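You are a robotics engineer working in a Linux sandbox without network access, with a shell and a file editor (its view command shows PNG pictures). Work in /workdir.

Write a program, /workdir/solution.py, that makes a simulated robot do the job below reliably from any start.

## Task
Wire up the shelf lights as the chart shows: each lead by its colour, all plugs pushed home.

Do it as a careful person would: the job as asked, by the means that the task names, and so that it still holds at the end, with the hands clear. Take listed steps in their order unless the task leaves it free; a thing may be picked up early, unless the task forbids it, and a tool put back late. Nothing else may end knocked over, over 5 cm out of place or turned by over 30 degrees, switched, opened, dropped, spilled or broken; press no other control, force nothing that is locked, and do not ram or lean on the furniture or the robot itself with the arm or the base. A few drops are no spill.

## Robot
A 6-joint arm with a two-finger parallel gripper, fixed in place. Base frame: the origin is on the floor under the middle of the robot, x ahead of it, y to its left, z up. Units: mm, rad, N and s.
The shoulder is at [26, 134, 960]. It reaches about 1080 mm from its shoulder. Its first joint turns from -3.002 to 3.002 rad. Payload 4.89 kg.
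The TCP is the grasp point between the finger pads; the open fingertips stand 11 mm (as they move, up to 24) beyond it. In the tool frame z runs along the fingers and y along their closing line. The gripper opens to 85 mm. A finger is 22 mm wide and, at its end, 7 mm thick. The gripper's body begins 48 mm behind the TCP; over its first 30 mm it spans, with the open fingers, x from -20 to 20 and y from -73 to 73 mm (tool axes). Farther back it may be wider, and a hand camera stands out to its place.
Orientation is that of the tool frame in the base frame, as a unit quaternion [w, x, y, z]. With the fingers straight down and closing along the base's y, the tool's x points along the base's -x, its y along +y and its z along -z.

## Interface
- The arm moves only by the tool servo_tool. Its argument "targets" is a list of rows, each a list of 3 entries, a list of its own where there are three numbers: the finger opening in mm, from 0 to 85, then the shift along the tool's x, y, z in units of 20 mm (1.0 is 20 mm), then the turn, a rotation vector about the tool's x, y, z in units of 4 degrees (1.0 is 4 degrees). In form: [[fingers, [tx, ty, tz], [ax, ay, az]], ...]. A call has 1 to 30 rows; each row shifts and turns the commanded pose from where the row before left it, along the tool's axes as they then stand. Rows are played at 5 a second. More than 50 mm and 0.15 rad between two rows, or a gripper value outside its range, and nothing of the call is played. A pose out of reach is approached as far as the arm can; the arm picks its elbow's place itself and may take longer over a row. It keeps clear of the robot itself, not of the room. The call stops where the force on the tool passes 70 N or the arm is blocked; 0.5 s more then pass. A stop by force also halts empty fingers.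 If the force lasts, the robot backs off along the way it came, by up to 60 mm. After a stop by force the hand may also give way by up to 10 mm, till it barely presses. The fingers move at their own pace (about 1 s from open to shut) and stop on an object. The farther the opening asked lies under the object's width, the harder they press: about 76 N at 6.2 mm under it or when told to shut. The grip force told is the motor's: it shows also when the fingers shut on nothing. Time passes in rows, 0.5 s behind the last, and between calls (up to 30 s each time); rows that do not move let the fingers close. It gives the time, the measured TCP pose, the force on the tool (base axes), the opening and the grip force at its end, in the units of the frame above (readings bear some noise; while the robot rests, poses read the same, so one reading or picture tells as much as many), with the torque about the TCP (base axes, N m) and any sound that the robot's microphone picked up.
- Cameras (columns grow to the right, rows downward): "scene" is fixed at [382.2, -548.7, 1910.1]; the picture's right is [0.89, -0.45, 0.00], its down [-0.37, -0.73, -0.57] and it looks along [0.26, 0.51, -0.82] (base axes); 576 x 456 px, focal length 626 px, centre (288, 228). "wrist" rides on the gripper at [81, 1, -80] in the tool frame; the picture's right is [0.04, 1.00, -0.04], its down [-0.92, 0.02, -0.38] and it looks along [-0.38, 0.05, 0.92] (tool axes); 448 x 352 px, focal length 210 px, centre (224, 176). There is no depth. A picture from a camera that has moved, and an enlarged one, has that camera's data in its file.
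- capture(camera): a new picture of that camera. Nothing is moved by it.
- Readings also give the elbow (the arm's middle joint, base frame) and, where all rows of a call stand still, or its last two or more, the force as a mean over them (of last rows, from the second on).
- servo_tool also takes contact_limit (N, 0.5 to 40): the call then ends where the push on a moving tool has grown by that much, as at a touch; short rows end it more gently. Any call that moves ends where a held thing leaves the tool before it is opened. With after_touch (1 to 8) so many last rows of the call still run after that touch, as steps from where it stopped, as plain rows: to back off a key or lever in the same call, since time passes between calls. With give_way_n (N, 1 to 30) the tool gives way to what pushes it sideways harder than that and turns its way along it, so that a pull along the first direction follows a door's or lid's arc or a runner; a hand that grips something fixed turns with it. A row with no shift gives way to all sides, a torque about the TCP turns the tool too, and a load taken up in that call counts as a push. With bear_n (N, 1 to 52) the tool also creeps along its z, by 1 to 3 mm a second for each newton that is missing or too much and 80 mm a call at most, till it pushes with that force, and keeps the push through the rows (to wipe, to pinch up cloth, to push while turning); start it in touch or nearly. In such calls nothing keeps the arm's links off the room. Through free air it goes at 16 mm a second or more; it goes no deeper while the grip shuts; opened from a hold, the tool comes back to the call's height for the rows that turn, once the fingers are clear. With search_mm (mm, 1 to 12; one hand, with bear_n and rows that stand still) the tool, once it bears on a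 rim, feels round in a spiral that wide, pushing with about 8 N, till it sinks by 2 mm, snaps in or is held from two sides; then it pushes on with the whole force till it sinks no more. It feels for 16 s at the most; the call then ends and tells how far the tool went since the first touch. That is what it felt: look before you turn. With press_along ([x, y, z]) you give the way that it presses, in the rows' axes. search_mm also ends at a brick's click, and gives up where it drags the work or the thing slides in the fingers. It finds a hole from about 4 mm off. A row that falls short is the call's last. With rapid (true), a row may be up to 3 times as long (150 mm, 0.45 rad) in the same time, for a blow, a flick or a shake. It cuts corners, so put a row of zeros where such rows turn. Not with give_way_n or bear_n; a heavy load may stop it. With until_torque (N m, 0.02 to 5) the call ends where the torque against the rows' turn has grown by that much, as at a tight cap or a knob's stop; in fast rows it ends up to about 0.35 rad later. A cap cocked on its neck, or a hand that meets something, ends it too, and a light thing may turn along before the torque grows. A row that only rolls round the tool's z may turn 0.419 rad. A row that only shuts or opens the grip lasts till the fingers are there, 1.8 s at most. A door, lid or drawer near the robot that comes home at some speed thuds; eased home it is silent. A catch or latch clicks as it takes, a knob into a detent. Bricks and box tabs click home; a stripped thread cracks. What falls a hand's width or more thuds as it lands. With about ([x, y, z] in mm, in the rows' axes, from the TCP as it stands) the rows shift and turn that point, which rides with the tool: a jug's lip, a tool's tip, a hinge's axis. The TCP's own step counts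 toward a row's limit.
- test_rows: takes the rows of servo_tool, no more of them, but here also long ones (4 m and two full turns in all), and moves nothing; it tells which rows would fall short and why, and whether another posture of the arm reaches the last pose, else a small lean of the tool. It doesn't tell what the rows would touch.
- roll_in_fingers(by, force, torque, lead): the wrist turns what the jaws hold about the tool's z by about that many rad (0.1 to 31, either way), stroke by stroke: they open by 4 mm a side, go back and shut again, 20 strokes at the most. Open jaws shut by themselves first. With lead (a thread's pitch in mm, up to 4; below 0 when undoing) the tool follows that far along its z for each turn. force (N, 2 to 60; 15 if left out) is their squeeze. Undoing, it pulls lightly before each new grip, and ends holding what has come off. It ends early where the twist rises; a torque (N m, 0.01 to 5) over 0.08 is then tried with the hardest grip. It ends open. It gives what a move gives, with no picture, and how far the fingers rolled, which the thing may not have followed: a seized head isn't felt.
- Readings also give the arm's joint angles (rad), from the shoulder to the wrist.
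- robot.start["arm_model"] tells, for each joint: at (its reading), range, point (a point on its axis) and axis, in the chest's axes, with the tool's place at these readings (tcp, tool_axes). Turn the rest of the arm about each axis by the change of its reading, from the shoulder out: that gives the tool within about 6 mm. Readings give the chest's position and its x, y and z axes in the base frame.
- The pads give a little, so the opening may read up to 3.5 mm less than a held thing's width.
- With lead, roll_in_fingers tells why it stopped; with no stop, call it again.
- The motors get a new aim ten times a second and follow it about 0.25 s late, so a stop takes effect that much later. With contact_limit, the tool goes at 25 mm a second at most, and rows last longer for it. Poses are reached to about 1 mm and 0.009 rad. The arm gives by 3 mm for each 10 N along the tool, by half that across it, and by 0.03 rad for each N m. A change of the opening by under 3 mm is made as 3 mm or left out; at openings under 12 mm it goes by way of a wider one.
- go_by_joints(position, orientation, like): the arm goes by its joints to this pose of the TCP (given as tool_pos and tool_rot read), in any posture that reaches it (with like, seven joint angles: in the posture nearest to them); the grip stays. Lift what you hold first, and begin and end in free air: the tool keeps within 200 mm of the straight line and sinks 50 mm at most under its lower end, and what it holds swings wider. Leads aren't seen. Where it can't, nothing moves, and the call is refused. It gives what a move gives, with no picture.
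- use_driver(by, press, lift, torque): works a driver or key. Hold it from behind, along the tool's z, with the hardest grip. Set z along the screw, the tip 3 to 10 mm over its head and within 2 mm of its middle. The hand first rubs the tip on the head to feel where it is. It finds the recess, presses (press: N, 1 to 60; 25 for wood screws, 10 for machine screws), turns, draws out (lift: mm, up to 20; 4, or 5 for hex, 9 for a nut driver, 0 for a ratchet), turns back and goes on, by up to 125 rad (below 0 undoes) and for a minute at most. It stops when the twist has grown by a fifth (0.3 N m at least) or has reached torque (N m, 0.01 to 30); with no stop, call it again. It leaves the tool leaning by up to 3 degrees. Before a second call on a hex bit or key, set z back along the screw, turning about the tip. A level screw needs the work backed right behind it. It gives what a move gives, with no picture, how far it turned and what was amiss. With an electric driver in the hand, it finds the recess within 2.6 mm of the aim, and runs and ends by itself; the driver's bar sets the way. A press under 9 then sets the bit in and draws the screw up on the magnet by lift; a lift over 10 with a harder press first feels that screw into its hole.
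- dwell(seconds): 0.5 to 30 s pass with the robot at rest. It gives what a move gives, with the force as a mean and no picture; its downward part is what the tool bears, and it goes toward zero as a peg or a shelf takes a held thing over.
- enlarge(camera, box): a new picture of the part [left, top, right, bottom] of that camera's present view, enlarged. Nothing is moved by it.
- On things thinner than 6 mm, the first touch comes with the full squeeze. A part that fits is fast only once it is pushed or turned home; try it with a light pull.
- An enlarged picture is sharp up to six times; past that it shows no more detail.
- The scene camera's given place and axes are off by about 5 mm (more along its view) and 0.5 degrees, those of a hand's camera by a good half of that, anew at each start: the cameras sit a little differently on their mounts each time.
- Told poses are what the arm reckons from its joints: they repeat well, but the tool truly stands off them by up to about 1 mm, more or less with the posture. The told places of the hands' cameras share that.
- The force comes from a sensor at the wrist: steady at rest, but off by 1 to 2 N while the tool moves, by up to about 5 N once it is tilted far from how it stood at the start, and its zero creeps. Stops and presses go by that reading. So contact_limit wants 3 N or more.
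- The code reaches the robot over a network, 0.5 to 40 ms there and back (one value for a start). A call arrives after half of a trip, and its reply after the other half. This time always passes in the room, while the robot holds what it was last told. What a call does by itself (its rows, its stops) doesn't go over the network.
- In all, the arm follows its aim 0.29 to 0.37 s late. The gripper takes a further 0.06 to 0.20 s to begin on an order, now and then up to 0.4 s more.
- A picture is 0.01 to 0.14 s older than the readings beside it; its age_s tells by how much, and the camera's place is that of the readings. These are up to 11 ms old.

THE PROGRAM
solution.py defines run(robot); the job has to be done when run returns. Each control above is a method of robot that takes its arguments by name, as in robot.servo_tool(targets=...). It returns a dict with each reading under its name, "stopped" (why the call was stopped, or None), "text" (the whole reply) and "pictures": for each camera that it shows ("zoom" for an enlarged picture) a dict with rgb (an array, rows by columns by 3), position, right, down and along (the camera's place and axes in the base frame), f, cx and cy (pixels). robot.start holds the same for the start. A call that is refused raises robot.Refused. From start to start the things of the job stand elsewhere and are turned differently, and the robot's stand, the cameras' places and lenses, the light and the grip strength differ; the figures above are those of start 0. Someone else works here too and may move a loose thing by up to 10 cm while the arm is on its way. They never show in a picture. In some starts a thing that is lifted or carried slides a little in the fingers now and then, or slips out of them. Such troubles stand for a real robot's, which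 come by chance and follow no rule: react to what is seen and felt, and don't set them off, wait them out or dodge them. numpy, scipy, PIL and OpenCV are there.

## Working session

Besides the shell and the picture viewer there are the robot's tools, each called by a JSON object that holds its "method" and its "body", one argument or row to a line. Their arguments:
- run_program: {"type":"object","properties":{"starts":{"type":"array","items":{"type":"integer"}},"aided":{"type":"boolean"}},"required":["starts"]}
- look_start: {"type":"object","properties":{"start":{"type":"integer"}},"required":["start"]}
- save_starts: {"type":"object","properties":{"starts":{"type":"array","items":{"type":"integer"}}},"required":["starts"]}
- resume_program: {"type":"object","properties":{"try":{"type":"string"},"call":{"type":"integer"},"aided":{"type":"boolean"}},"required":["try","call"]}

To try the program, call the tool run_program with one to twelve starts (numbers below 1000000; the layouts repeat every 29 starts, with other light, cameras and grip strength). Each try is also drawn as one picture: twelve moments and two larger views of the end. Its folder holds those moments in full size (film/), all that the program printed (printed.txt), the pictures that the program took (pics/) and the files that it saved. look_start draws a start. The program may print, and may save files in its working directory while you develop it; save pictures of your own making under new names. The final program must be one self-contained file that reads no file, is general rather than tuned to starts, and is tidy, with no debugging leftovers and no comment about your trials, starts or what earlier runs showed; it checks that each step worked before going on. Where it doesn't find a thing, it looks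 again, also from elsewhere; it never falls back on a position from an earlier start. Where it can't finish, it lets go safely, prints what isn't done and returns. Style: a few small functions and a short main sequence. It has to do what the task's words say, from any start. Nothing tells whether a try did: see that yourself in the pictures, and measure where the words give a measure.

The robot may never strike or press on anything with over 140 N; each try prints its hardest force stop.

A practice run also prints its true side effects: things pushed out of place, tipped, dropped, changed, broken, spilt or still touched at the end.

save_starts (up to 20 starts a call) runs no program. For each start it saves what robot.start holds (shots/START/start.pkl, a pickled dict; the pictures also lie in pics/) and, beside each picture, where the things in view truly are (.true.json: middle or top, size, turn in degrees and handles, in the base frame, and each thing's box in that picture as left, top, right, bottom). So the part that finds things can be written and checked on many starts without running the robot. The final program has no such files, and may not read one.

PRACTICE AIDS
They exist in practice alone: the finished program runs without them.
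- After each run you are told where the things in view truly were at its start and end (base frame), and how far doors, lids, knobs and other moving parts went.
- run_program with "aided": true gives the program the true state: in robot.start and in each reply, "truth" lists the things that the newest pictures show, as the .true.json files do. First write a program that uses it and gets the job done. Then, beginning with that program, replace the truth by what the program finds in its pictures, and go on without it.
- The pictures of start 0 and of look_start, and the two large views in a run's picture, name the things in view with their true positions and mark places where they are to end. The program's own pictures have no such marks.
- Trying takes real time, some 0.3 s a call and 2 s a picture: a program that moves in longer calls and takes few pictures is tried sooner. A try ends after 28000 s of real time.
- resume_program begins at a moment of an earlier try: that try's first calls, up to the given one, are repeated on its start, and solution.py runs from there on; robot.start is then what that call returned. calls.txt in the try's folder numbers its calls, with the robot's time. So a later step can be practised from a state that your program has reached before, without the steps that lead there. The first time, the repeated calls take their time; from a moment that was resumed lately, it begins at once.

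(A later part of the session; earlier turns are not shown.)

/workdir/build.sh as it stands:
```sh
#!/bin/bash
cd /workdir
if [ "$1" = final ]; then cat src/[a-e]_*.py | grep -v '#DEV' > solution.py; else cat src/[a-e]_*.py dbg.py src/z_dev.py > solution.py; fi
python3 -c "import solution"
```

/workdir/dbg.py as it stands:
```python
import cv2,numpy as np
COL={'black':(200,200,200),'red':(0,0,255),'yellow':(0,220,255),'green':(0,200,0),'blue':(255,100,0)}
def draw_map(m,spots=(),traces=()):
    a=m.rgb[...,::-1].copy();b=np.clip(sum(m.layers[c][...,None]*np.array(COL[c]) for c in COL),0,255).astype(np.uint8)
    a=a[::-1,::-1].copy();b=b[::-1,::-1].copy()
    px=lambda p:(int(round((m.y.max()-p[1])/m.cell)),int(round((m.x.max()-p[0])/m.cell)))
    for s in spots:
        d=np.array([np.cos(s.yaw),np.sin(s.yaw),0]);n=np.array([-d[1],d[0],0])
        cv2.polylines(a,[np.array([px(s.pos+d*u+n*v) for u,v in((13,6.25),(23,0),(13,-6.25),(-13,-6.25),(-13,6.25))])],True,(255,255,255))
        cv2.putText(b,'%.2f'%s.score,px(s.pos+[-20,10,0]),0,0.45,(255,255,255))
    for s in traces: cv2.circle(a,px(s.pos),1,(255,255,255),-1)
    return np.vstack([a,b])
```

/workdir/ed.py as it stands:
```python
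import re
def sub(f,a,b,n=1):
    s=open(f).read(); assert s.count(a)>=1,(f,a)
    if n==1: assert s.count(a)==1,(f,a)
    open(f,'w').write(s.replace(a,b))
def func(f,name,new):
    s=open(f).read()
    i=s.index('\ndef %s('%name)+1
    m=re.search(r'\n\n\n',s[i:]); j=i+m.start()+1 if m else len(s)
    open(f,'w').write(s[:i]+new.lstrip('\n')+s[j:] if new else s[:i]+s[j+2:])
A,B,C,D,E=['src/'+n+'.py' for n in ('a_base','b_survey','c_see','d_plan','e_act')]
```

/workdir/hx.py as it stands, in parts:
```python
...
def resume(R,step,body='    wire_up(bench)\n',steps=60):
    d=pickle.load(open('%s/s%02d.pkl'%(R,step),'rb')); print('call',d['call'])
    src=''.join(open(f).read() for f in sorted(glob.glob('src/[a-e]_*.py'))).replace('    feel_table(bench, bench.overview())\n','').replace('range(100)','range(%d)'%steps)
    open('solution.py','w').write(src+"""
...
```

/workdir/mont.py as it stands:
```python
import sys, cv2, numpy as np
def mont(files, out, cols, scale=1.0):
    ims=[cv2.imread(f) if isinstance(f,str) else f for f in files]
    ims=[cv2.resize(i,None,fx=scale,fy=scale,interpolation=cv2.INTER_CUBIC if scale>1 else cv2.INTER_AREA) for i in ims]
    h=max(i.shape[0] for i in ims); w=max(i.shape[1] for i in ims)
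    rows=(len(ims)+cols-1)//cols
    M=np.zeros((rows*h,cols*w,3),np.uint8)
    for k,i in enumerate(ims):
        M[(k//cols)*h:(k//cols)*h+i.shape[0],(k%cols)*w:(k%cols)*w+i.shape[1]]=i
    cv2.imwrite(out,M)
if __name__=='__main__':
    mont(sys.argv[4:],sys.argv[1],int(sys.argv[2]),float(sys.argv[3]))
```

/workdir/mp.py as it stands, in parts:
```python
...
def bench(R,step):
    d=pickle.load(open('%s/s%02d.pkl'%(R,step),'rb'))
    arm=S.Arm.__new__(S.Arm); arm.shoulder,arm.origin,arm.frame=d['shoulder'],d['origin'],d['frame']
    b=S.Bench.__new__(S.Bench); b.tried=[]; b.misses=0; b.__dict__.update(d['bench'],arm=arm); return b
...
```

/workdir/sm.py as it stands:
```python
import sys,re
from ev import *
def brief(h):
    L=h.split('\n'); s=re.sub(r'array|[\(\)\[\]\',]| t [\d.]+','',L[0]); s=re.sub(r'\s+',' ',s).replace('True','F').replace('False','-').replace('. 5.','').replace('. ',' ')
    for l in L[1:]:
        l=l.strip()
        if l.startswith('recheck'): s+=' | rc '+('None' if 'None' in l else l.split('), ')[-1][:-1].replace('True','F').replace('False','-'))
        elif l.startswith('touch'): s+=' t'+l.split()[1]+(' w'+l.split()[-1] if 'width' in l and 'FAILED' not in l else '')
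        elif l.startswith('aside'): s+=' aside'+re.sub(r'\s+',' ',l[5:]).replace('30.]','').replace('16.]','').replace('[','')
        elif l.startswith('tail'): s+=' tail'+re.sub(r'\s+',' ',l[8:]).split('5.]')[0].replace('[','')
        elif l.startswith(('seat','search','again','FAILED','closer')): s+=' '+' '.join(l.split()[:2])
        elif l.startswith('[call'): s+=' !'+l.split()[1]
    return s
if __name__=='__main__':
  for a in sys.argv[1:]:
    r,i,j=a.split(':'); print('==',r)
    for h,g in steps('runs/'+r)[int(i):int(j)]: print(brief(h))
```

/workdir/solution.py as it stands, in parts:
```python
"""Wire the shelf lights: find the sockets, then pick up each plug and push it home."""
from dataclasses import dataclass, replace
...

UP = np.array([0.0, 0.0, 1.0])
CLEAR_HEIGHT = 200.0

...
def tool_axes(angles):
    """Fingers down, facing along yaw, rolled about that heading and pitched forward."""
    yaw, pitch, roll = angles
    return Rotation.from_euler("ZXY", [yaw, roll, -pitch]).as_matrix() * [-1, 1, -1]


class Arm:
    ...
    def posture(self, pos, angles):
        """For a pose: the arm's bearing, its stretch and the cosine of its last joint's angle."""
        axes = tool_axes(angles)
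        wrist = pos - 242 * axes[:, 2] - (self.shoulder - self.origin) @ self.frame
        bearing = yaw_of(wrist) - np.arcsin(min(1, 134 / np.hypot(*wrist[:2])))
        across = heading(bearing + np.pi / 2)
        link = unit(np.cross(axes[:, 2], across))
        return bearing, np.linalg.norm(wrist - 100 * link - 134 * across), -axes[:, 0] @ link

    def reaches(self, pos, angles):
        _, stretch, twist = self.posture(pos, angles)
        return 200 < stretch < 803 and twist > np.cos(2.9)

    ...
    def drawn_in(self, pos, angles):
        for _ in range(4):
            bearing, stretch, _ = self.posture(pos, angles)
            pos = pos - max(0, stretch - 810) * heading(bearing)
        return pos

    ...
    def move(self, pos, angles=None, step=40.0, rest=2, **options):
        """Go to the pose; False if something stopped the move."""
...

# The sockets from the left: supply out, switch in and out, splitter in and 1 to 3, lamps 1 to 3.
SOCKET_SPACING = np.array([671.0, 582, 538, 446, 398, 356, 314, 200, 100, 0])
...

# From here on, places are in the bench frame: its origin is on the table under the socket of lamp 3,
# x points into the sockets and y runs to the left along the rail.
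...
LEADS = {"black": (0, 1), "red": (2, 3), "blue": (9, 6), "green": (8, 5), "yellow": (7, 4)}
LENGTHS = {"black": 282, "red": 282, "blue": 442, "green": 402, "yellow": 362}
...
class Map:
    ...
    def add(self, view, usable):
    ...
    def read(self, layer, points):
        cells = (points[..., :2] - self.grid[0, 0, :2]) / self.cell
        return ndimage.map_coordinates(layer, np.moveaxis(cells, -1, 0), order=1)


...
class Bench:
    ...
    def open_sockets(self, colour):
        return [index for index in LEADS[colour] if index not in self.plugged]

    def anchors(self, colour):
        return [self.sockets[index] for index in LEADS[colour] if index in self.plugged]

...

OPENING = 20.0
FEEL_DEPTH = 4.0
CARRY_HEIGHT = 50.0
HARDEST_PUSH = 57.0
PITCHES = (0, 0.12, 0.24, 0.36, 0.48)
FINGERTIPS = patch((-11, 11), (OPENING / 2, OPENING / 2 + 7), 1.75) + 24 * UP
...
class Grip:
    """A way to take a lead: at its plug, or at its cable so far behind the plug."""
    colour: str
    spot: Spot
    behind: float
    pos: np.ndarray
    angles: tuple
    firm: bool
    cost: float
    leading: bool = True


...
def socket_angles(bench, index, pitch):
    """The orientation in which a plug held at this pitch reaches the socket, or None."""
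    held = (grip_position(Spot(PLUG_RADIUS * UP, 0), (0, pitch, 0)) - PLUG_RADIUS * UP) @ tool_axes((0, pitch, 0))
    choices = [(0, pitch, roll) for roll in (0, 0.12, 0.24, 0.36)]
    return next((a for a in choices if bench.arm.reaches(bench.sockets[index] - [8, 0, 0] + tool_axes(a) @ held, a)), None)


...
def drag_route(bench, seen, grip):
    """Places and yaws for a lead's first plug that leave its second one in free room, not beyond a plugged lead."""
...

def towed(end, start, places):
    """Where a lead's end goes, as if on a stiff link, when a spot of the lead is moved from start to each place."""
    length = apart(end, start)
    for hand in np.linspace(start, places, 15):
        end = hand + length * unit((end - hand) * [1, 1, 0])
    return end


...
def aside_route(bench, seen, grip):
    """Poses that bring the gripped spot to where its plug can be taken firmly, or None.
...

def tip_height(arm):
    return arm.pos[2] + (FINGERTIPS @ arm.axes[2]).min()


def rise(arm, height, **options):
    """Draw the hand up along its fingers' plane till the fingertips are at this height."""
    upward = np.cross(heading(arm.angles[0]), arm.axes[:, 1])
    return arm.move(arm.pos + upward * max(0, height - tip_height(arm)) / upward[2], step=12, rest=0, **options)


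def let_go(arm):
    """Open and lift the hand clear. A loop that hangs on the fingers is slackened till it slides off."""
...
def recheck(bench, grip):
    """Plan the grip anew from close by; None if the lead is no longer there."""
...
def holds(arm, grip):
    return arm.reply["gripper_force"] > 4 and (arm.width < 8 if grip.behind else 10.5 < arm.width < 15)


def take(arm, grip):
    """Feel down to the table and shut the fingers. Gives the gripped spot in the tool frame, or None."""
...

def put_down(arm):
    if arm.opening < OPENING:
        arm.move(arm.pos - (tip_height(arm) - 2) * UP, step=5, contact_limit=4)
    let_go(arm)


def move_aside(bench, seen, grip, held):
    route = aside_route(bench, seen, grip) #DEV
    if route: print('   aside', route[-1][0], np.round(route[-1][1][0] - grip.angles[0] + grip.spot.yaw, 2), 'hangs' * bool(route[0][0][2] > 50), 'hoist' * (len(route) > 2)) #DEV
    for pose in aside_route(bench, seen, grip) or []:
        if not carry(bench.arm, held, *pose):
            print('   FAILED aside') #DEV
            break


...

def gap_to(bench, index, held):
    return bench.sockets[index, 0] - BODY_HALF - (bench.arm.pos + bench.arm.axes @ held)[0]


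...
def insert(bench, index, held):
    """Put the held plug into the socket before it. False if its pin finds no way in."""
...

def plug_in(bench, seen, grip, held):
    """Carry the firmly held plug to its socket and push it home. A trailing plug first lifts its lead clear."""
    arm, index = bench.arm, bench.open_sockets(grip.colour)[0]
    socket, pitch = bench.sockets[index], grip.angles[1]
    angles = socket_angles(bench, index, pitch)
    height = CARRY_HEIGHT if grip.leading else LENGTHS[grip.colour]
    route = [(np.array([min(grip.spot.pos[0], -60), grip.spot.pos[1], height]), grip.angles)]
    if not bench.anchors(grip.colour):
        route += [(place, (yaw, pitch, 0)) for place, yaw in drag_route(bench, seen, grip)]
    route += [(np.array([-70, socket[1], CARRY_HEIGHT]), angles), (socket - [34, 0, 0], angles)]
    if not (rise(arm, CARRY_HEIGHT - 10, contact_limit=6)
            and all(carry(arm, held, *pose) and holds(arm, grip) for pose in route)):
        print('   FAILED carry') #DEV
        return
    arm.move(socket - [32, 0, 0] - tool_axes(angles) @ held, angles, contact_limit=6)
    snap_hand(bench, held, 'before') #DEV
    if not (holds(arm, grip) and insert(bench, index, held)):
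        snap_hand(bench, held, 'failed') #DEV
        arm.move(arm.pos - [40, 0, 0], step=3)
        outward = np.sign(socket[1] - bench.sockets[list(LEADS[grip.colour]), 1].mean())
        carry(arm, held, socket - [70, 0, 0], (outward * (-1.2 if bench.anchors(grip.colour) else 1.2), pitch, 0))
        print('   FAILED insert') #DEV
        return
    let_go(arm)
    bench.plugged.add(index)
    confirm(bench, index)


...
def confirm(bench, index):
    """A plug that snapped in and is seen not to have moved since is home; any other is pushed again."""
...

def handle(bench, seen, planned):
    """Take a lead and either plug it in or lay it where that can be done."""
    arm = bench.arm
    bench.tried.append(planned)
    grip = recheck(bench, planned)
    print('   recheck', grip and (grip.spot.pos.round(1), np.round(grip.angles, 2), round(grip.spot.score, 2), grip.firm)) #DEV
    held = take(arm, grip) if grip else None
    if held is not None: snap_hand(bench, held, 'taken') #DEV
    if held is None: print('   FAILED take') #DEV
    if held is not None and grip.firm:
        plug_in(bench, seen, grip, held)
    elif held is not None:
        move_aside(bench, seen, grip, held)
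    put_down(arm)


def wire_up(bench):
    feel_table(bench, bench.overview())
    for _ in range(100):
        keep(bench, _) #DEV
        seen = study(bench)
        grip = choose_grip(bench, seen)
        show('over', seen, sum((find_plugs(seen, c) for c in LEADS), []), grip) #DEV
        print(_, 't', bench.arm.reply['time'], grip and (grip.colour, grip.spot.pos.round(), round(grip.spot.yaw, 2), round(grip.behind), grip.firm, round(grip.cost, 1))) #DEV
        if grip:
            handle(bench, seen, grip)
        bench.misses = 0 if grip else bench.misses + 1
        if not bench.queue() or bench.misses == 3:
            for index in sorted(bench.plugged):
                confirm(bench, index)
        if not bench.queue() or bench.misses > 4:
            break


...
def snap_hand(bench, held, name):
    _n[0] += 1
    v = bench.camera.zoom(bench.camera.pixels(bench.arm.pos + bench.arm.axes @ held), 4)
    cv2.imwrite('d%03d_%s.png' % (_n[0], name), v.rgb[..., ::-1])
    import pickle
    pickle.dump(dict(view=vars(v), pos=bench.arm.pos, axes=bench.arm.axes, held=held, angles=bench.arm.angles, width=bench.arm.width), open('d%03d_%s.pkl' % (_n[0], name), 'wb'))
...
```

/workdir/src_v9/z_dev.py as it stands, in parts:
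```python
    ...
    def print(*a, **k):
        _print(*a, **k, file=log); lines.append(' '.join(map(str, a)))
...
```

{"method": "run_program", "body": {
  "starts": [8717,8719,8720,8722,8724,8725,8726,8727,8728,11614,11602,11606]
}}

```text
start 8717: the program ran to its end; ended at 941 s after 493 calls; force stops 0; side effects: none; picture: runs/049_start8717/film.png
truly, at the start (base frame, mm): black lead middle [475.0, 249.0, 742.0]; black plug middle [435.0, 384.0, 745.0], turned -168.0 degrees; black plug middle [513.0, 113.0, 745.0], turned 20.0 degrees; red lead middle [514.0, 344.0, 742.0]; red plug middle [522.0, 484.0, 745.0], turned 173.0 degrees; red plug middle [501.0, 204.0, 745.0], turned 0.0 degrees; yellow lead middle [417.0, 786.0, 742.0]; yellow plug middle [451.0, 948.0, 745.0], turned 155.0 degrees; yellow plug middle [487.0, 651.0, 746.0], turned 39.0 degrees; green lead middle [505.0, 498.0, 742.0]; green plug middle [511.0, 698.0, 745.0], turned 5.0 degrees; green plug middle [543.0, 307.0, 746.0], turned -126.0 degrees; blue lead middle [357.0, 646.0, 741.0]; blue plug middle [344.0, 861.0, 745.0], turned -161.0 degrees; blue plug middle [410.0, 447.0, 745.0], turned 60.0 degrees
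truly, at the end (base frame, mm): black lead middle [421.0, 825.0, 765.0]; black plug middle [485.0, 887.0, 774.0], turned 102.0 degrees; black plug middle [503.0, 800.0, 774.0], turned -83.0 degrees; red lead middle [450.0, 692.0, 766.0]; red plug middle [513.0, 757.0, 774.0], turned 96.0 degrees; red plug middle [532.0, 667.0, 774.0], turned -76.0 degrees; yellow lead middle [485.0, 499.0, 760.0]; yellow plug middle [543.0, 620.0, 774.0], turned -80.0 degrees; yellow plug middle [584.0, 426.0, 774.0], turned 103.0 degrees; green lead middle [498.0, 436.0, 757.0]; green plug middle [551.0, 579.0, 774.0], turned 102.0 degrees; green plug middle [605.0, 329.0, 774.0], turned 99.0 degrees; blue lead middle [512.0, 371.0, 756.0]; blue plug middle [560.0, 538.0, 774.0], turned -67.0 degrees; blue plug middle [626.0, 231.0, 774.0], turned 126.0 degrees
All ten plugs are home. failed steps 0 aside 3

start 8719: the program ran to its end; ended at 947 s after 501 calls; force stops 0; side effects: none; picture: runs/049_start8719/film.png
truly, at the start (base frame, mm): black lead middle [470.0, 46.0, 750.0]; black plug middle [473.0, 185.0, 753.0], turned -2.0 degrees; black plug middle [503.0, -81.0, 753.0], turned -155.0 degrees; red lead middle [632.0, 72.0, 750.0]; red plug middle [601.0, 205.0, 753.0], turned -145.0 degrees; red plug middle [629.0, -68.0, 753.0], turned -9.0 degrees; yellow lead middle [495.0, 518.0, 749.0]; yellow plug middle [514.0, 687.0, 753.0], turned -28.0 degrees; yellow plug middle [515.0, 346.0, 753.0], turned -7.0 degrees; green lead middle [544.0, 236.0, 749.0]; green plug middle [612.0, 410.0, 753.0], turned -39.0 degrees; green plug middle [573.0, 44.0, 753.0], turned -163.0 degrees; blue lead middle [437.0, 629.0, 749.0]; blue plug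 middle [478.0, 828.0, 753.0], turned -50.0 degrees; blue plug middle [507.0, 429.0, 753.0], turned -139.0 degrees
truly, at the end (base frame, mm): black lead middle [545.0, 650.0, 774.0]; black plug middle [617.0, 704.0, 782.0], turned -85.0 degrees; black plug middle [622.0, 616.0, 782.0], turned -86.0 degrees; red lead middle [551.0, 519.0, 773.0]; red plug middle [624.0, 571.0, 782.0], turned 61.0 degrees; red plug middle [629.0, 481.0, 782.0], turned 12.0 degrees; yellow lead middle [552.0, 328.0, 767.0]; yellow plug middle [632.0, 432.0, 782.0], turned -91.0 degrees; yellow plug middle [641.0, 234.0, 782.0], turned 114.0 degrees; green lead middle [556.0, 259.0, 765.0]; green plug middle [634.0, 389.0, 782.0], turned 85.0 degrees; green plug middle [647.0, 134.0, 782.0], turned -111.0 degrees; blue lead middle [561.0, 186.0, 763.0]; blue plug middle [636.0, 346.0, 782.0], turned -91.0 degrees; blue plug middle [652.0, 34.0, 782.0], turned 107.0 degrees
All ten plugs are home. failed steps 0 aside 3

start 8720: the program ran to its end; ended at 1056 s after 551 calls; force stops 0; side effects: none; picture: runs/049_start8720/film.png
truly, at the start (base frame, mm): black lead middle [525.0, 244.0, 741.0]; black plug middle [454.0, 359.0, 744.0], turned 26.0 degrees; black plug middle [563.0, 114.0, 744.0], turned -178.0 degrees; red lead middle [573.0, 288.0, 741.0]; red plug middle [484.0, 378.0, 744.0], turned 46.0 degrees; red plug middle [616.0, 161.0, 744.0], turned -170.0 degrees; yellow lead middle [505.0, 658.0, 740.0]; yellow plug middle [455.0, 826.0, 744.0], turned 55.0 degrees; yellow plug middle [535.0, 480.0, 744.0], turned 60.0 degrees; green lead middle [512.0, 429.0, 741.0]; green plug middle [453.0, 611.0, 744.0], turned 3.0 degrees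; green plug middle [616.0, 266.0, 744.0], turned 180.0 degrees; blue lead middle [337.0, 703.0, 738.0]; blue plug middle [401.0, 883.0, 744.0], turned -47.0 degrees; blue plug middle [434.0, 536.0, 744.0], turned -129.0 degrees
truly, at the end (base frame, mm): black lead middle [450.0, 751.0, 757.0]; black plug middle [505.0, 820.0, 772.0], turned 100.0 degrees; black plug middle [529.0, 733.0, 772.0], turned -105.0 degrees; red lead middle [485.0, 616.0, 763.0]; red plug middle [540.0, 691.0, 772.0], turned -59.0 degrees; red plug middle [564.0, 601.0, 772.0], turned -76.0 degrees; yellow lead middle [521.0, 437.0, 757.0]; yellow plug middle [576.0, 556.0, 772.0], turned -31.0 degrees; yellow plug middle [627.0, 364.0, 772.0], turned 144.0 degrees; green lead middle [543.0, 369.0, 754.0]; green plug middle [586.0, 515.0, 772.0], turned -73.0 degrees; green plug middle [653.0, 268.0, 772.0], turned -77.0 degrees; blue lead middle [560.0, 301.0, 755.0]; blue plug middle [598.0, 475.0, 772.0], turned -73.0 degrees; blue plug middle [679.0, 171.0, 772.0], turned -112.0 degrees; wiring chart middle [828.0, 556.0, 863.0], turned -80.0 degrees
All ten plugs are home. failed steps 0 aside 5

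start 8722: the program ran to its end; ended at 990 s after 523 calls; force stops 0; side effects: none; picture: runs/049_start8722/film.png
truly, at the start (base frame, mm): black lead middle [730.0, 16.0, 748.0]; black plug middle [723.0, 147.0, 751.0], turned -152.0 degrees; black plug middle [671.0, -110.0, 751.0], turned -30.0 degrees; red lead middle [660.0, 112.0, 748.0]; red plug middle [676.0, 253.0, 751.0], turned 159.0 degrees; red plug middle [641.0, -28.0, 751.0], turned -3.0 degrees; yellow lead middle [679.0, 613.0, 748.0]; yellow plug middle [583.0, 739.0, 751.0], turned -113.0 degrees; yellow plug middle [674.0, 439.0, 751.0], turned -9.0 degrees; green lead middle [625.0, 332.0, 748.0]; green plug middle [614.0, 526.0, 751.0], turned -16.0 degrees; green plug middle [615.0, 141.0, 751.0], turned -20.0 degrees; blue lead middle [552.0, 615.0, 747.0]; blue plug middle [534.0, 836.0, 751.0], turned 9.0 degrees; blue plug middle [575.0, 394.0, 751.0], turned 177.0 degrees
truly, at the end (base frame, mm): black lead middle [616.0, 665.0, 771.0]; black plug middle [687.0, 719.0, 781.0], turned 95.0 degrees; black plug middle [696.0, 632.0, 781.0], turned 99.0 degrees; red lead middle [633.0, 523.0, 783.0]; red plug middle [699.0, 587.0, 780.0], turned 68.0 degrees; red plug middle [707.0, 499.0, 781.0], turned -85.0 degrees; yellow lead middle [639.0, 341.0, 763.0]; yellow plug middle [714.0, 449.0, 781.0], turned -79.0 degrees; yellow plug middle [733.0, 251.0, 780.0], turned 179.0 degrees; green lead middle [647.0, 272.0, 762.0]; green plug middle [718.0, 406.0, 781.0], turned -62.0 degrees; green plug middle [743.0, 152.0, 781.0], turned -40.0 degrees; blue lead middle [655.0, 199.0, 761.0]; blue plug middle [722.0, 362.0, 781.0], turned -75.0 degrees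; blue plug middle [753.0, 53.0, 780.0], turned -160.0 degrees
All ten plugs are home. failed steps 0 aside 4

start 8724: the program ran to its end; ended at 1193 s after 624 calls; force stops 0; side effects: none; picture: runs/049_start8724/film.png
truly, at the start (base frame, mm): black lead middle [480.0, 194.0, 747.0]; black plug middle [448.0, 327.0, 750.0], turned -173.0 degrees; black plug middle [485.0, 57.0, 750.0], turned 3.0 degrees; red lead middle [558.0, 287.0, 747.0]; red plug middle [568.0, 427.0, 750.0], turned -6.0 degrees; red plug middle [558.0, 147.0, 750.0], turned 168.0 degrees; yellow lead middle [487.0, 695.0, 750.0]; yellow plug middle [451.0, 865.0, 750.0], turned 21.0 degrees; yellow plug middle [451.0, 524.0, 750.0], turned 160.0 degrees; green lead middle [494.0, 524.0, 747.0]; green plug middle [420.0, 711.0, 750.0], turned -166.0 degrees; green plug middle [584.0, 346.0, 751.0], turned -40.0 degrees; blue lead middle [494.0, 662.0, 747.0]; blue plug middle [482.0, 882.0, 750.0], turned 8.0 degrees; blue plug middle [510.0, 442.0, 750.0], turned -100.0 degrees
truly, at the end (base frame, mm): black lead middle [444.0, 753.0, 769.0]; black plug middle [507.0, 815.0, 778.0], turned 102.0 degrees; black plug middle [524.0, 727.0, 778.0], turned 165.0 degrees; red lead middle [467.0, 624.0, 776.0]; red plug middle [532.0, 685.0, 778.0], turned -79.0 degrees; red plug middle [550.0, 593.0, 778.0], turned -78.0 degrees; yellow lead middle [496.0, 434.0, 768.0]; yellow plug middle [559.0, 547.0, 779.0], turned -79.0 degrees; yellow plug middle [597.0, 353.0, 778.0], turned -79.0 degrees; green lead middle [509.0, 367.0, 761.0]; green plug middle [566.0, 506.0, 778.0], turned -72.0 degrees; green plug middle [616.0, 255.0, 778.0], turned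 -110.0 degrees; blue lead middle [526.0, 296.0, 760.0]; blue plug middle [575.0, 466.0, 778.0], turned -78.0 degrees; blue plug middle [635.0, 157.0, 778.0], turned -88.0 degrees; wiring chart middle [843.0, 549.0, 879.0], turned -71.0 degrees
All ten plugs are home. failed steps 0 aside 5

start 8725: the program ran to its end; ended at 1036 s after 553 calls; force stops 0; side effects: none; picture: runs/049_start8725/film.png
truly, at the start (base frame, mm): black lead middle [536.0, 161.0, 752.0]; black plug middle [529.0, 300.0, 755.0], turned -170.0 degrees; black plug middle [506.0, 25.0, 755.0], turned -10.0 degrees; red lead middle [598.0, 140.0, 752.0]; red plug middle [625.0, 278.0, 755.0], turned -9.0 degrees; red plug middle [583.0, 1.0, 755.0], turned 179.0 degrees; yellow lead middle [581.0, 574.0, 752.0]; yellow plug middle [621.0, 744.0, 755.0], turned -18.0 degrees; yellow plug middle [601.0, 399.0, 755.0], turned 172.0 degrees; green lead middle [657.0, 345.0, 752.0]; green plug middle [650.0, 545.0, 755.0], turned 10.0 degrees; green plug middle [663.0, 144.0, 755.0], turned 173.0 degrees; blue lead middle [537.0, 631.0, 752.0]; blue plug middle [523.0, 851.0, 755.0], turned 2.0 degrees; blue plug middle [553.0, 411.0, 755.0], turned -175.0 degrees
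truly, at the end (base frame, mm): black lead middle [608.0, 716.0, 774.0]; black plug middle [684.0, 763.0, 784.0], turned 89.0 degrees; black plug middle [683.0, 674.0, 784.0], turned -93.0 degrees; red lead middle [608.0, 576.0, 774.0]; red plug middle [683.0, 630.0, 784.0], turned -52.0 degrees; red plug middle [683.0, 538.0, 784.0], turned -91.0 degrees; yellow lead middle [597.0, 392.0, 769.0]; yellow plug middle [682.0, 490.0, 784.0], turned -90.0 degrees; yellow plug middle [681.0, 292.0, 784.0], turned 111.0 degrees; green lead middle [598.0, 323.0, 765.0]; green plug middle [681.0, 448.0, 784.0], turned 159.0 degrees; green plug middle [681.0, 192.0, 784.0], turned -145.0 degrees; blue lead middle [599.0, 249.0, 767.0]; blue plug middle [682.0, 406.0, 784.0], turned -87.0 degrees; blue plug middle [680.0, 92.0, 784.0], turned -95.0 degrees
All ten plugs are home. failed steps 0 aside 6

start 8726: the program ran to its end; ended at 1130 s after 598 calls; force stops 0; side effects: none; picture: runs/049_start8726/film.png
truly, at the start (base frame, mm): black lead middle [617.0, -98.0, 748.0]; black plug middle [651.0, 37.0, 751.0], turned -11.0 degrees; black plug middle [588.0, -233.0, 751.0], turned 172.0 degrees; red lead middle [688.0, -69.0, 748.0]; red plug middle [705.0, 66.0, 751.0], turned 159.0 degrees; red plug middle [700.0, -202.0, 751.0], turned -10.0 degrees; yellow lead middle [856.0, 353.0, 747.0]; yellow plug middle [832.0, 524.0, 751.0], turned 29.0 degrees; yellow plug middle [809.0, 184.0, 751.0], turned 158.0 degrees; green lead middle [719.0, 194.0, 747.0]; green plug middle [768.0, 388.0, 751.0], turned -4.0 degrees; green plug middle [669.0, 0.0, 751.0], turned 154.0 degrees; blue lead middle [722.0, 292.0, 747.0]; blue plug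 middle [741.0, 511.0, 751.0], turned 3.0 degrees; blue plug middle [680.0, 76.0, 751.0], turned 0.0 degrees
truly, at the end (base frame, mm): black lead middle [812.0, 430.0, 769.0]; black plug middle [895.0, 462.0, 779.0], turned 76.0 degrees; black plug middle [876.0, 374.0, 779.0], turned 62.0 degrees; red lead middle [782.0, 295.0, 771.0]; red plug middle [866.0, 332.0, 779.0], turned 47.0 degrees; red plug middle [845.0, 240.0, 780.0], turned 14.0 degrees; yellow lead middle [732.0, 117.0, 764.0]; yellow plug middle [836.0, 195.0, 779.0], turned -132.0 degrees; yellow plug middle [793.0, 1.0, 779.0], turned -125.0 degrees; green lead middle [719.0, 50.0, 760.0]; green plug middle [827.0, 154.0, 779.0], turned -107.0 degrees; green plug middle [771.0, -96.0, 779.0], turned 100.0 degrees; blue lead middle [703.0, -22.0, 761.0]; blue plug middle [817.0, 114.0, 779.0], turned -83.0 degrees; blue plug middle [749.0, -193.0, 778.0], turned -174.0 degrees; wiring chart middle [1088.0, 163.0, 885.0], turned -110.0 degrees
All ten plugs are home. failed steps 0 aside 6

start 8727: the program ran to its end; ended at 921 s after 492 calls; force stops 0; side effects: none; picture: runs/049_start8727/film.png
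truly, at the start (base frame, mm): black lead middle [587.0, -96.0, 739.0]; black plug middle [590.0, 36.0, 742.0], turned 153.0 degrees; black plug middle [639.0, -224.0, 742.0], turned 35.0 degrees; red lead middle [748.0, -90.0, 739.0]; red plug middle [703.0, 36.0, 742.0], turned -150.0 degrees; red plug middle [718.0, -219.0, 742.0], turned -40.0 degrees; yellow lead middle [789.0, 329.0, 739.0]; yellow plug middle [717.0, 480.0, 742.0], turned -137.0 degrees; yellow plug middle [759.0, 161.0, 742.0], turned -24.0 degrees; green lead middle [675.0, 89.0, 739.0]; green plug middle [715.0, 286.0, 742.0], turned -2.0 degrees; green plug middle [634.0, -107.0, 742.0], turned 157.0 degrees; blue lead middle [682.0, 408.0, 739.0]; blue plug middle [728.0, 624.0, 742.0], turned -10.0 degrees; blue plug middle [616.0, 200.0, 742.0], turned 160.0 degrees
truly, at the end (base frame, mm): black lead middle [757.0, 484.0, 762.0]; black plug middle [836.0, 521.0, 771.0], turned 82.0 degrees; black plug middle [825.0, 432.0, 771.0], turned 42.0 degrees; red lead middle [739.0, 345.0, 761.0]; red plug middle [818.0, 389.0, 770.0], turned 53.0 degrees; red plug middle [808.0, 297.0, 771.0], turned -83.0 degrees; yellow lead middle [708.0, 156.0, 754.0]; yellow plug middle [802.0, 250.0, 771.0], turned -100.0 degrees; yellow plug middle [777.0, 53.0, 770.0], turned -160.0 degrees; green lead middle [698.0, 94.0, 757.0]; green plug middle [797.0, 208.0, 771.0], turned -100.0 degrees; green plug middle [765.0, -46.0, 771.0], turned -139.0 degrees; blue lead middle [690.0, 23.0, 754.0]; blue plug middle [791.0, 166.0, 771.0], turned -67.0 degrees; blue plug middle [753.0, -145.0, 770.0], turned -125.0 degrees
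All ten plugs are home. failed steps 0 aside 3

start 8728: the program ran to its end; ended at 983 s after 531 calls; force stops 0; side effects: none; picture: runs/049_start8728/film.png
truly, at the start (base frame, mm): black lead middle [603.0, -45.0, 749.0]; black plug middle [656.0, 84.0, 752.0], turned 153.0 degrees; black plug middle [572.0, -179.0, 752.0], turned 4.0 degrees; red lead middle [594.0, 86.0, 749.0]; red plug middle [659.0, 200.0, 752.0], turned 122.0 degrees; red plug middle [582.0, -53.0, 752.0], turned 2.0 degrees; yellow lead middle [608.0, 457.0, 748.0]; yellow plug middle [660.0, 621.0, 752.0], turned 137.0 degrees; yellow plug middle [653.0, 295.0, 752.0], turned 92.0 degrees; green lead middle [560.0, 226.0, 748.0]; green plug middle [530.0, 417.0, 752.0], turned -1.0 degrees; green plug middle [523.0, 59.0, 752.0], turned -50.0 degrees; blue lead middle [578.0, 433.0, 748.0]; blue plug middle [609.0, 644.0, 752.0], turned 180.0 degrees; blue plug middle [525.0, 226.0, 752.0], turned -77.0 degrees
truly, at the end (base frame, mm): black lead middle [619.0, 592.0, 773.0]; black plug middle [697.0, 633.0, 781.0], turned 141.0 degrees; black plug middle [692.0, 544.0, 781.0], turned -95.0 degrees; red lead middle [611.0, 459.0, 771.0]; red plug middle [689.0, 500.0, 780.0], turned 63.0 degrees; red plug middle [683.0, 409.0, 781.0], turned -127.0 degrees; yellow lead middle [589.0, 266.0, 766.0]; yellow plug middle [680.0, 361.0, 781.0], turned -101.0 degrees; yellow plug middle [667.0, 163.0, 781.0], turned 65.0 degrees; green lead middle [586.0, 198.0, 762.0]; green plug middle [677.0, 318.0, 781.0], turned -79.0 degrees; green plug middle [661.0, 63.0, 781.0], turned 120.0 degrees; blue lead middle [584.0, 126.0, 761.0]; blue plug middle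 [674.0, 275.0, 781.0], turned -98.0 degrees; blue plug middle [654.0, -36.0, 781.0], turned 46.0 degrees; wiring chart middle [935.0, 250.0, 883.0], turned -86.0 degrees
All ten plugs are home. failed steps 0 aside 3

start 11614: the program ran to its end; ended at 1091 s after 581 calls; force stops 0; side effects: none; picture: runs/049_start11614/film.png
truly, at the start (base frame, mm): black lead middle [589.0, 25.0, 753.0]; black plug middle [511.0, 138.0, 756.0], turned -141.0 degrees; black plug middle [636.0, -106.0, 756.0], turned 24.0 degrees; red lead middle [621.0, 88.0, 753.0]; red plug middle [643.0, 215.0, 756.0], turned 139.0 degrees; red plug middle [676.0, -35.0, 756.0], turned 25.0 degrees; yellow lead middle [598.0, 488.0, 752.0]; yellow plug middle [555.0, 663.0, 756.0], turned -164.0 degrees; yellow plug middle [613.0, 312.0, 756.0], turned -18.0 degrees; green lead middle [562.0, 387.0, 752.0]; green plug middle [548.0, 582.0, 756.0], turned -157.0 degrees; green plug middle [573.0, 203.0, 756.0], turned 21.0 degrees; blue lead middle [530.0, 482.0, 753.0]; blue plug middle [476.0, 697.0, 756.0], turned 19.0 degrees; blue plug middle [590.0, 268.0, 756.0], turned -104.0 degrees
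truly, at the end (base frame, mm): black lead middle [521.0, 617.0, 777.0]; black plug middle [588.0, 675.0, 785.0], turned 56.0 degrees; black plug middle [602.0, 589.0, 785.0], turned -82.0 degrees; red lead middle [544.0, 481.0, 775.0]; red plug middle [610.0, 544.0, 785.0], turned 80.0 degrees; red plug middle [624.0, 457.0, 785.0], turned -57.0 degrees; yellow lead middle [565.0, 293.0, 771.0]; yellow plug middle [631.0, 407.0, 785.0], turned -81.0 degrees; yellow plug middle [663.0, 211.0, 786.0], turned -81.0 degrees; green lead middle [583.0, 228.0, 766.0]; green plug middle [638.0, 364.0, 785.0], turned 91.0 degrees; green plug middle [679.0, 112.0, 785.0], turned 103.0 degrees; blue lead middle [587.0, 156.0, 766.0]; blue plug middle [645.0, 321.0, 785.0], turned -53.0 degrees; blue plug middle [694.0, 14.0, 785.0], turned 142.0 degrees; wiring chart middle [900.0, 410.0, 880.0], turned -92.0 degrees
All ten plugs are home. failed steps 0 aside 6

start 11602: the program ran to its end; ended at 1283 s after 675 calls; force stops 0; side effects: none; picture: runs/049_start11602/film.png
truly, at the start (base frame, mm): black lead middle [708.0, 91.0, 743.0]; black plug middle [708.0, 232.0, 746.0], turned -110.0 degrees; black plug middle [716.0, -49.0, 745.0], turned 8.0 degrees; red lead middle [655.0, 212.0, 742.0]; red plug middle [655.0, 352.0, 746.0], turned -179.0 degrees; red plug middle [668.0, 76.0, 745.0], turned -11.0 degrees; yellow lead middle [553.0, 577.0, 742.0]; yellow plug middle [559.0, 740.0, 745.0], turned -136.0 degrees; yellow plug middle [540.0, 403.0, 745.0], turned 24.0 degrees; green lead middle [636.0, 336.0, 742.0]; green plug middle [549.0, 517.0, 745.0], turned 52.0 degrees; green plug middle [723.0, 155.0, 745.0], turned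 32.0 degrees; blue lead middle [525.0, 442.0, 742.0]; blue plug middle [485.0, 651.0, 745.0], turned -6.0 degrees; blue plug middle [584.0, 242.0, 745.0], turned -16.0 degrees
truly, at the end (base frame, mm): black lead middle [544.0, 692.0, 769.0]; black plug middle [607.0, 748.0, 774.0], turned 126.0 degrees; black plug middle [626.0, 661.0, 775.0], turned -21.0 degrees; red lead middle [576.0, 550.0, 765.0]; red plug middle [636.0, 618.0, 774.0], turned 102.0 degrees; red plug middle [657.0, 528.0, 774.0], turned 48.0 degrees; yellow lead middle [607.0, 370.0, 759.0]; yellow plug middle [667.0, 482.0, 774.0], turned -140.0 degrees; yellow plug middle [712.0, 289.0, 774.0], turned -179.0 degrees; green lead middle [625.0, 299.0, 755.0]; green plug middle [677.0, 441.0, 774.0], turned -52.0 degrees; green plug middle [735.0, 191.0, 774.0], turned -179.0 degrees; blue lead middle [641.0, 228.0, 755.0]; blue plug middle [687.0, 400.0, 774.0], turned -73.0 degrees; blue plug middle [756.0, 94.0, 774.0], turned 151.0 degrees
All ten plugs are home. failed steps 1 aside 9

start 11606: the program ran to its end; ended at 980 s after 516 calls; force stops 0; side effects: none; picture: runs/049_start11606/film.png
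truly, at the start (base frame, mm): black lead middle [704.0, -116.0, 738.0]; black plug middle [722.0, 0.0, 739.0], turned -169.0 degrees; black plug middle [598.0, -182.0, 740.0], turned -144.0 degrees; red lead middle [712.0, -88.0, 738.0]; red plug middle [750.0, 41.0, 739.0], turned -1.0 degrees; red plug middle [657.0, -207.0, 739.0], turned -176.0 degrees; yellow lead middle [807.0, 323.0, 736.0]; yellow plug middle [848.0, 490.0, 739.0], turned -7.0 degrees; yellow plug middle [766.0, 155.0, 739.0], turned 180.0 degrees; green lead middle [708.0, 218.0, 736.0]; green plug middle [695.0, 408.0, 739.0], turned 11.0 degrees; green plug middle [621.0, 70.0, 739.0], turned -51.0 degrees; blue lead middle [754.0, 419.0, 737.0]; blue plug middle [781.0, 606.0, 739.0], turned 29.0 degrees; blue plug middle [662.0, 240.0, 739.0], turned -166.0 degrees
truly, at the end (base frame, mm): black lead middle [818.0, 510.0, 758.0]; black plug middle [903.0, 536.0, 768.0], turned 75.0 degrees; black plug middle [880.0, 450.0, 768.0], turned -105.0 degrees; red lead middle [784.0, 385.0, 758.0]; red plug middle [868.0, 408.0, 768.0], turned -99.0 degrees; red plug middle [846.0, 319.0, 768.0], turned -104.0 degrees; yellow lead middle [729.0, 186.0, 750.0]; yellow plug middle [833.0, 272.0, 768.0], turned -106.0 degrees; yellow plug middle [782.0, 81.0, 768.0], turned -173.0 degrees; green lead middle [709.0, 132.0, 753.0]; green plug middle [822.0, 231.0, 768.0], turned -89.0 degrees; green plug middle [757.0, -16.0, 768.0], turned 96.0 degrees; blue lead middle [693.0, 63.0, 751.0]; blue plug middle [812.0, 190.0, 768.0], turned -99.0 degrees; blue plug middle [731.0, -113.0, 768.0], turned -107.0 degrees
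All ten plugs are home. failed steps 0 aside 4
```

```bash
cd /workdir && grep -c thud runs/04[69]*/log.txt | grep -v ':0' | tr '\n' ' '; echo; grep -h thud runs/04[69]*/log.txt | cut -c1-110; for r in runs/049*; do python3 sm.py ${r#runs/}:0:60 | grep -E "FAILED|!|again|search" | sed "s/^/${r#runs/049_start} /" | cut -c1-130; done; python3 - <<'E'
import cv2,glob,numpy as np
from mont import mont
ims=[]
for R in sorted(glob.glob('runs/049*')+glob.glob('runs/046*8*')+glob.glob('runs/033*777*'))[:24]:
    f=sorted(glob.glob(R+'/pics/*scene.png')) or sorted(glob.glob(R+'/film/*'))
    im=cv2.imread(f[0]); ims.append(cv2.resize(im[:330,246:576],(260,260)))
print(f[0],im.shape); mont(ims,'v/a.png',6,1.0)
E
```

```text
11602 3 black -124 489 4.97 0 F 0.1 | rc 0.8, F t0.4 w12.4 !182 search snap seat 1
11602 14 green -77 421 1.36 0 F 0.2 | rc None FAILED take
11614 13 yellow -145 332 4.33 0 F 0.7 | rc 0.89, F t-0.0 w13.2 tail -153. 413.  !462 search snap seat 7 again 7
8724 9 blue -109 356 1.27 0 F 0.1 | rc 0.98, F t2.1 w12.5 seat 6 again 6
8724 14 yellow -135 452 1.11 0 F 0.0 | rc 1.0, F t0.0 w12.5 seat 4 seat 0 again 0 seat 1 seat 2 seat 3 seat 4 seat 5 seat 6 seat 7
runs/049_start8726/pics/000_scene.png (456, 576, 3)
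```

View /workdir/v/a.png

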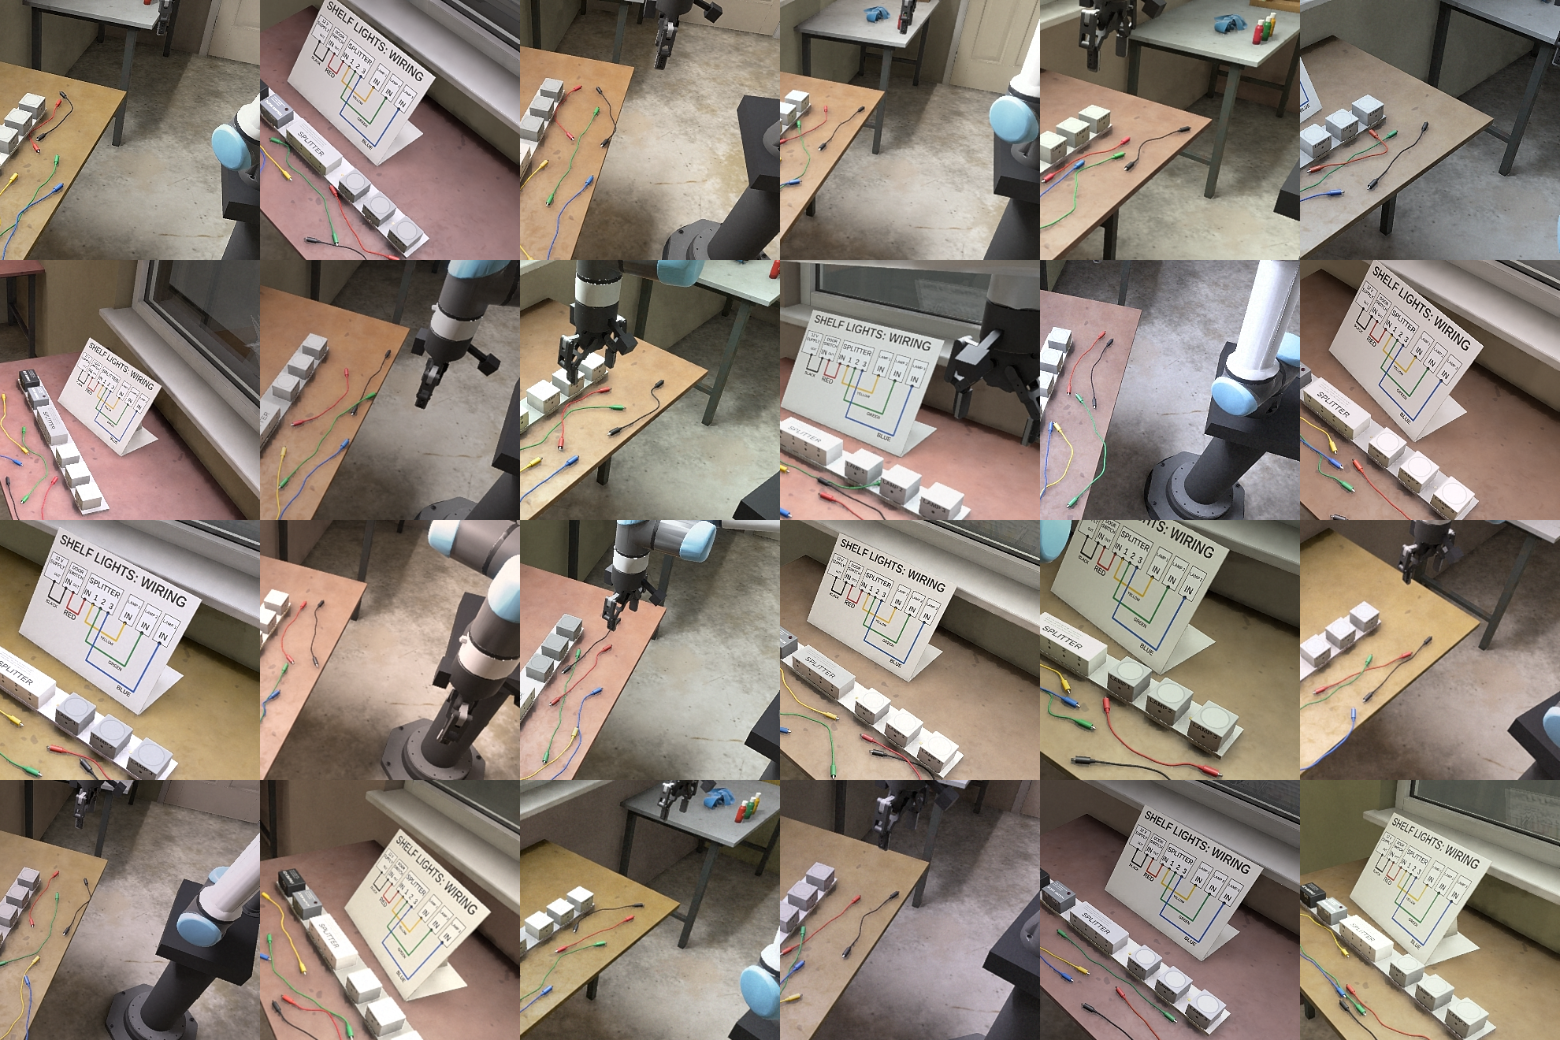

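```bash
cd /workdir && python3 - <<'E'
from ed import *
func(E,'carry','''
def carry(arm, grip, held, route):
    """Bring the held spot through the poses. Gives what went wrong, if anything."""
    for place, angles in route:
        arrived = arm.move(place - tool_axes(angles) @ held, angles, step=10, rest=0, contact_limit=6)
        if not holds(arm, grip):
            return "slipped out of the fingers"
        if not arrived:
            return "caught on something"
    return None
''')
func(E,'move_aside','''
def move_aside(bench, seen, grip, held):
    """Lay the held lead where its plug can be taken firmly. Gives what went wrong, if anything."""
    route = aside_route(bench, seen, grip)
    if route: print('   aside', route[-1][0], np.round(route[-1][1][0] - grip.angles[0] + grip.spot.yaw, 2), 'hangs' * bool(route[0][0][2] > 50), 'hoist' * (len(route) > 2)) #DEV
    return carry(bench.arm, grip, held, route) if route else "had no free place to go"
''')
func(E,'plug_in','''
def plug_in(bench, seen, grip, held):
    """Carry the firmly held plug to its socket and push it home. Gives what went wrong, if anything."""
    arm, index = bench.arm, bench.open_sockets(grip.colour)[0]
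    route = socket_route(bench, seen, grip, index)
    socket, angles = bench.sockets[index], route[-1][1]
    lifted = rise(arm, CARRY_HEIGHT - 10, contact_limit=6)
    trouble = carry(arm, grip, held, route) if lifted else "caught on something"
    if trouble:
        return trouble
    arm.move(socket - [32, 0, 0] - tool_axes(angles) @ held, angles, contact_limit=6)
    snap_hand(bench, held, 'before') #DEV
    if not (holds(arm, grip) and insert(bench, index, held)):
        snap_hand(bench, held, 'failed') #DEV
        arm.move(arm.pos - [40, 0, 0], step=3)
        outward = np.sign(socket[1] - bench.sockets[list(LEADS[grip.colour]), 1].mean())
        yaw = outward * (-1.2 if bench.anchors(grip.colour) else 1.2)
        carry(arm, grip, held, [(socket - [70, 0, 0], (yaw, angles[1], 0))])
        return "found no way into its socket"
    let_go(arm)
    bench.plugged.add(index)
    confirm(bench, index)
    return None if index in bench.plugged else "did not stay in its socket"
''')
sub(D,"def towed(",'''def socket_route(bench, seen, grip, index):
    """Poses that bring the held plug before its socket. A trailing plug first lifts its whole lead clear."""
    socket, pitch = bench.sockets[index], grip.angles[1]
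    angles = socket_angles(bench, index, pitch)
    height = CARRY_HEIGHT if grip.leading else LENGTHS[grip.colour]
    route = [(np.array([min(grip.spot.pos[0], -60), grip.spot.pos[1], height]), grip.angles)]
    if not bench.anchors(grip.colour):
        route += [(place, (yaw, pitch, 0)) for place, yaw in drag_route(bench, seen, grip)]
    return route + [(np.array([-70, socket[1], CARRY_HEIGHT]), angles), (socket - [34, 0, 0], angles)]


def towed(''')
func(E,'handle','''
def handle(bench, seen, planned):
    """Take a lead and either plug it in or lay it where that can be done."""
    bench.tried.append(planned)
    grip = recheck(bench, planned)
    print('   recheck', grip and (grip.spot.pos.round(1), np.round(grip.angles, 2), round(grip.spot.score, 2), grip.firm)) #DEV
    held = take(bench.arm, grip) if grip else None
    if held is not None: snap_hand(bench, held, 'taken') #DEV
    if held is None:
        trouble = "could not be gripped"
    elif grip.firm:
        trouble = plug_in(bench, seen, grip, held)
    else:
        trouble = move_aside(bench, seen, grip, held)
    put_down(bench.arm)
    if trouble:
        print('   FAILED', trouble) #DEV
        print(f"The {planned.colour} lead {trouble}; looking again.")
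''')
sub(E,"def put_down(arm):\n",'def put_down(arm):\n    """Lower what is held to the table, and let go."""\n')
sub(E,"def wire_up(bench):\n",'def wire_up(bench):\n    """Look and handle one lead at a time, till all plugs are confirmed or no grip is left."""\n')
sub(E,"def gap_to(bench, index, held):\n",'def gap_to(bench, index, held):\n    """How far the held plug still has to go."""\n')
sub(E,"range(100)","range(MOST_ROUNDS)"); sub('hx.py',"range(100)","range(MOST_ROUNDS)")
sub(D,"HARDEST_PUSH = 57.0\n","")
sub(E,"def tip_height(arm):","# Handling\n\nHARDEST_PUSH = 57.0\nMOST_ROUNDS = 100\n\n\ndef tip_height(arm):")
sub(D,"OPENING = 20.0","# Planning grips and routes\n\nOPENING = 20.0")
sub(C,"# From here on, places","# Seeing the leads\n\n# From here on, places")
sub(B,"# The sockets from the left","# Finding the sockets\n\n# The sockets from the left")
sub(A,"UP = np.array([0.0, 0.0, 1.0])\n","# Arm and camera\n\nUP = np.array([0.0, 0.0, 1.0])\nTOOL_LENGTH, WRIST_LINK, WRIST_OFFSET, FULL_STRETCH = 242, 100, 134, 810\n")
sub(A,"pos - 242 * axes","pos - TOOL_LENGTH * axes"); sub(A,"min(1, 134 /","min(1, WRIST_OFFSET /"); sub(A,"wrist - 100 * link - 134 * across","wrist - WRIST_LINK * link - WRIST_OFFSET * across")
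sub(A,"stretch < 803","stretch < FULL_STRETCH - 7"); sub(A,"stretch - 810","stretch - FULL_STRETCH")
sub(A,'"""Wire the shelf lights: find the sockets, then pick up each plug and push it home."""','''"""Wire the shelf lights.

The wrist camera measures the ten sockets. Then, round by round, it maps the leads on the table; the hand takes the next
plug and pushes it into its socket till it snaps, or first lays it where it can be gripped firmly.
"""''')
sub(D,'''"""A way to take a lead: at its plug, or at its cable so far behind the plug."""''','''"""A way to take a lead: at its plug, or at its cable so far behind the plug.
    The leading end is the one that draws its lead behind it on the way to the socket."""''')
E
./build.sh final; wc -l solution.py; awk 'length>120{print FILENAME":"FNR": "length": "$0}' solution.py; python3 -m pyflakes solution.py 2>&1 | head; grep -n -i -E "open\(|pickle|debug|trial|start [0-9]|DEV|imwrite" solution.py; python3 - <<'E'
import re,ast
s=open('/workdir/solution.py').read(); t=ast.parse(s)
for n in ast.walk(t):
    if isinstance(n,(ast.FunctionDef,ast.ClassDef)):
        if len(re.findall(r'\b'+n.name+r'\b',s))<2: print('unused',n.name)
        if isinstance(n,ast.FunctionDef):
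            if n.end_lineno-n.lineno>20: print('long',n.name,n.end_lineno-n.lineno)
            names=[x.id for x in ast.walk(n) if isinstance(x,ast.Name) and isinstance(x.ctx,ast.Load)]
            for a in [a.arg for a in n.args.args]+[x.id for x in ast.walk(n) if isinstance(x,ast.Name) and isinstance(x.ctx,ast.Store)]:
                if a not in names and a!='_': print('unused var',n.name,a)
for c in set(re.findall(r'\b[A-Z_]{3,}\b',s)):
    if len(re.findall(r'\b'+c+r'\b',s))<2 and 'cv2.'+c not in s: print('const',c)
E
```

```text
1070 solution.py
solution.py:398: 126:     glare = bright * ramp(lighter - redder + 0.3 * yellower, 0.05, 0.13) * ramp(red, -0.12, -0.06) * ramp(yellow, -0.03, 0.03)
solution.py:574: 122:     """How high these leads will stand over the map once they are plugged in. A narrow loop shuts in what it surrounds."""
solution.py:604: 123:     return next((a for a in choices if bench.arm.reaches(bench.sockets[index] - [8, 0, 0] + tool_axes(a) @ held, a)), None)
solution.py:662: 123:                   key=lambda end: (not end[0][1] or bench.inside(end[0][0].pos) > 15, end[0][0].pos[1] * (second - first)))
solution.py:814: 122:                   replace(grip, cost=grip.cost + rank + 5 * bool(rank)) for grip in lead_grips(bench, seen, colour, ends)]
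solution.py:866: 122:         spots = [fit_outline(seen, colour, CABLE_OUTLINE, s.pos, [s.yaw], 1) for s in trace_cable(seen, colour, spot)[:6]]
solution.py:951: 124:         return arm.heard_snap or gap_to(bench, index, held) < PIN_LENGTH - 3.5 or "held from two sides" in arm.reply["text"]
python3.13: No module named pyflakes
long colour_layers 21
long plan_grip 23
const TCP
```

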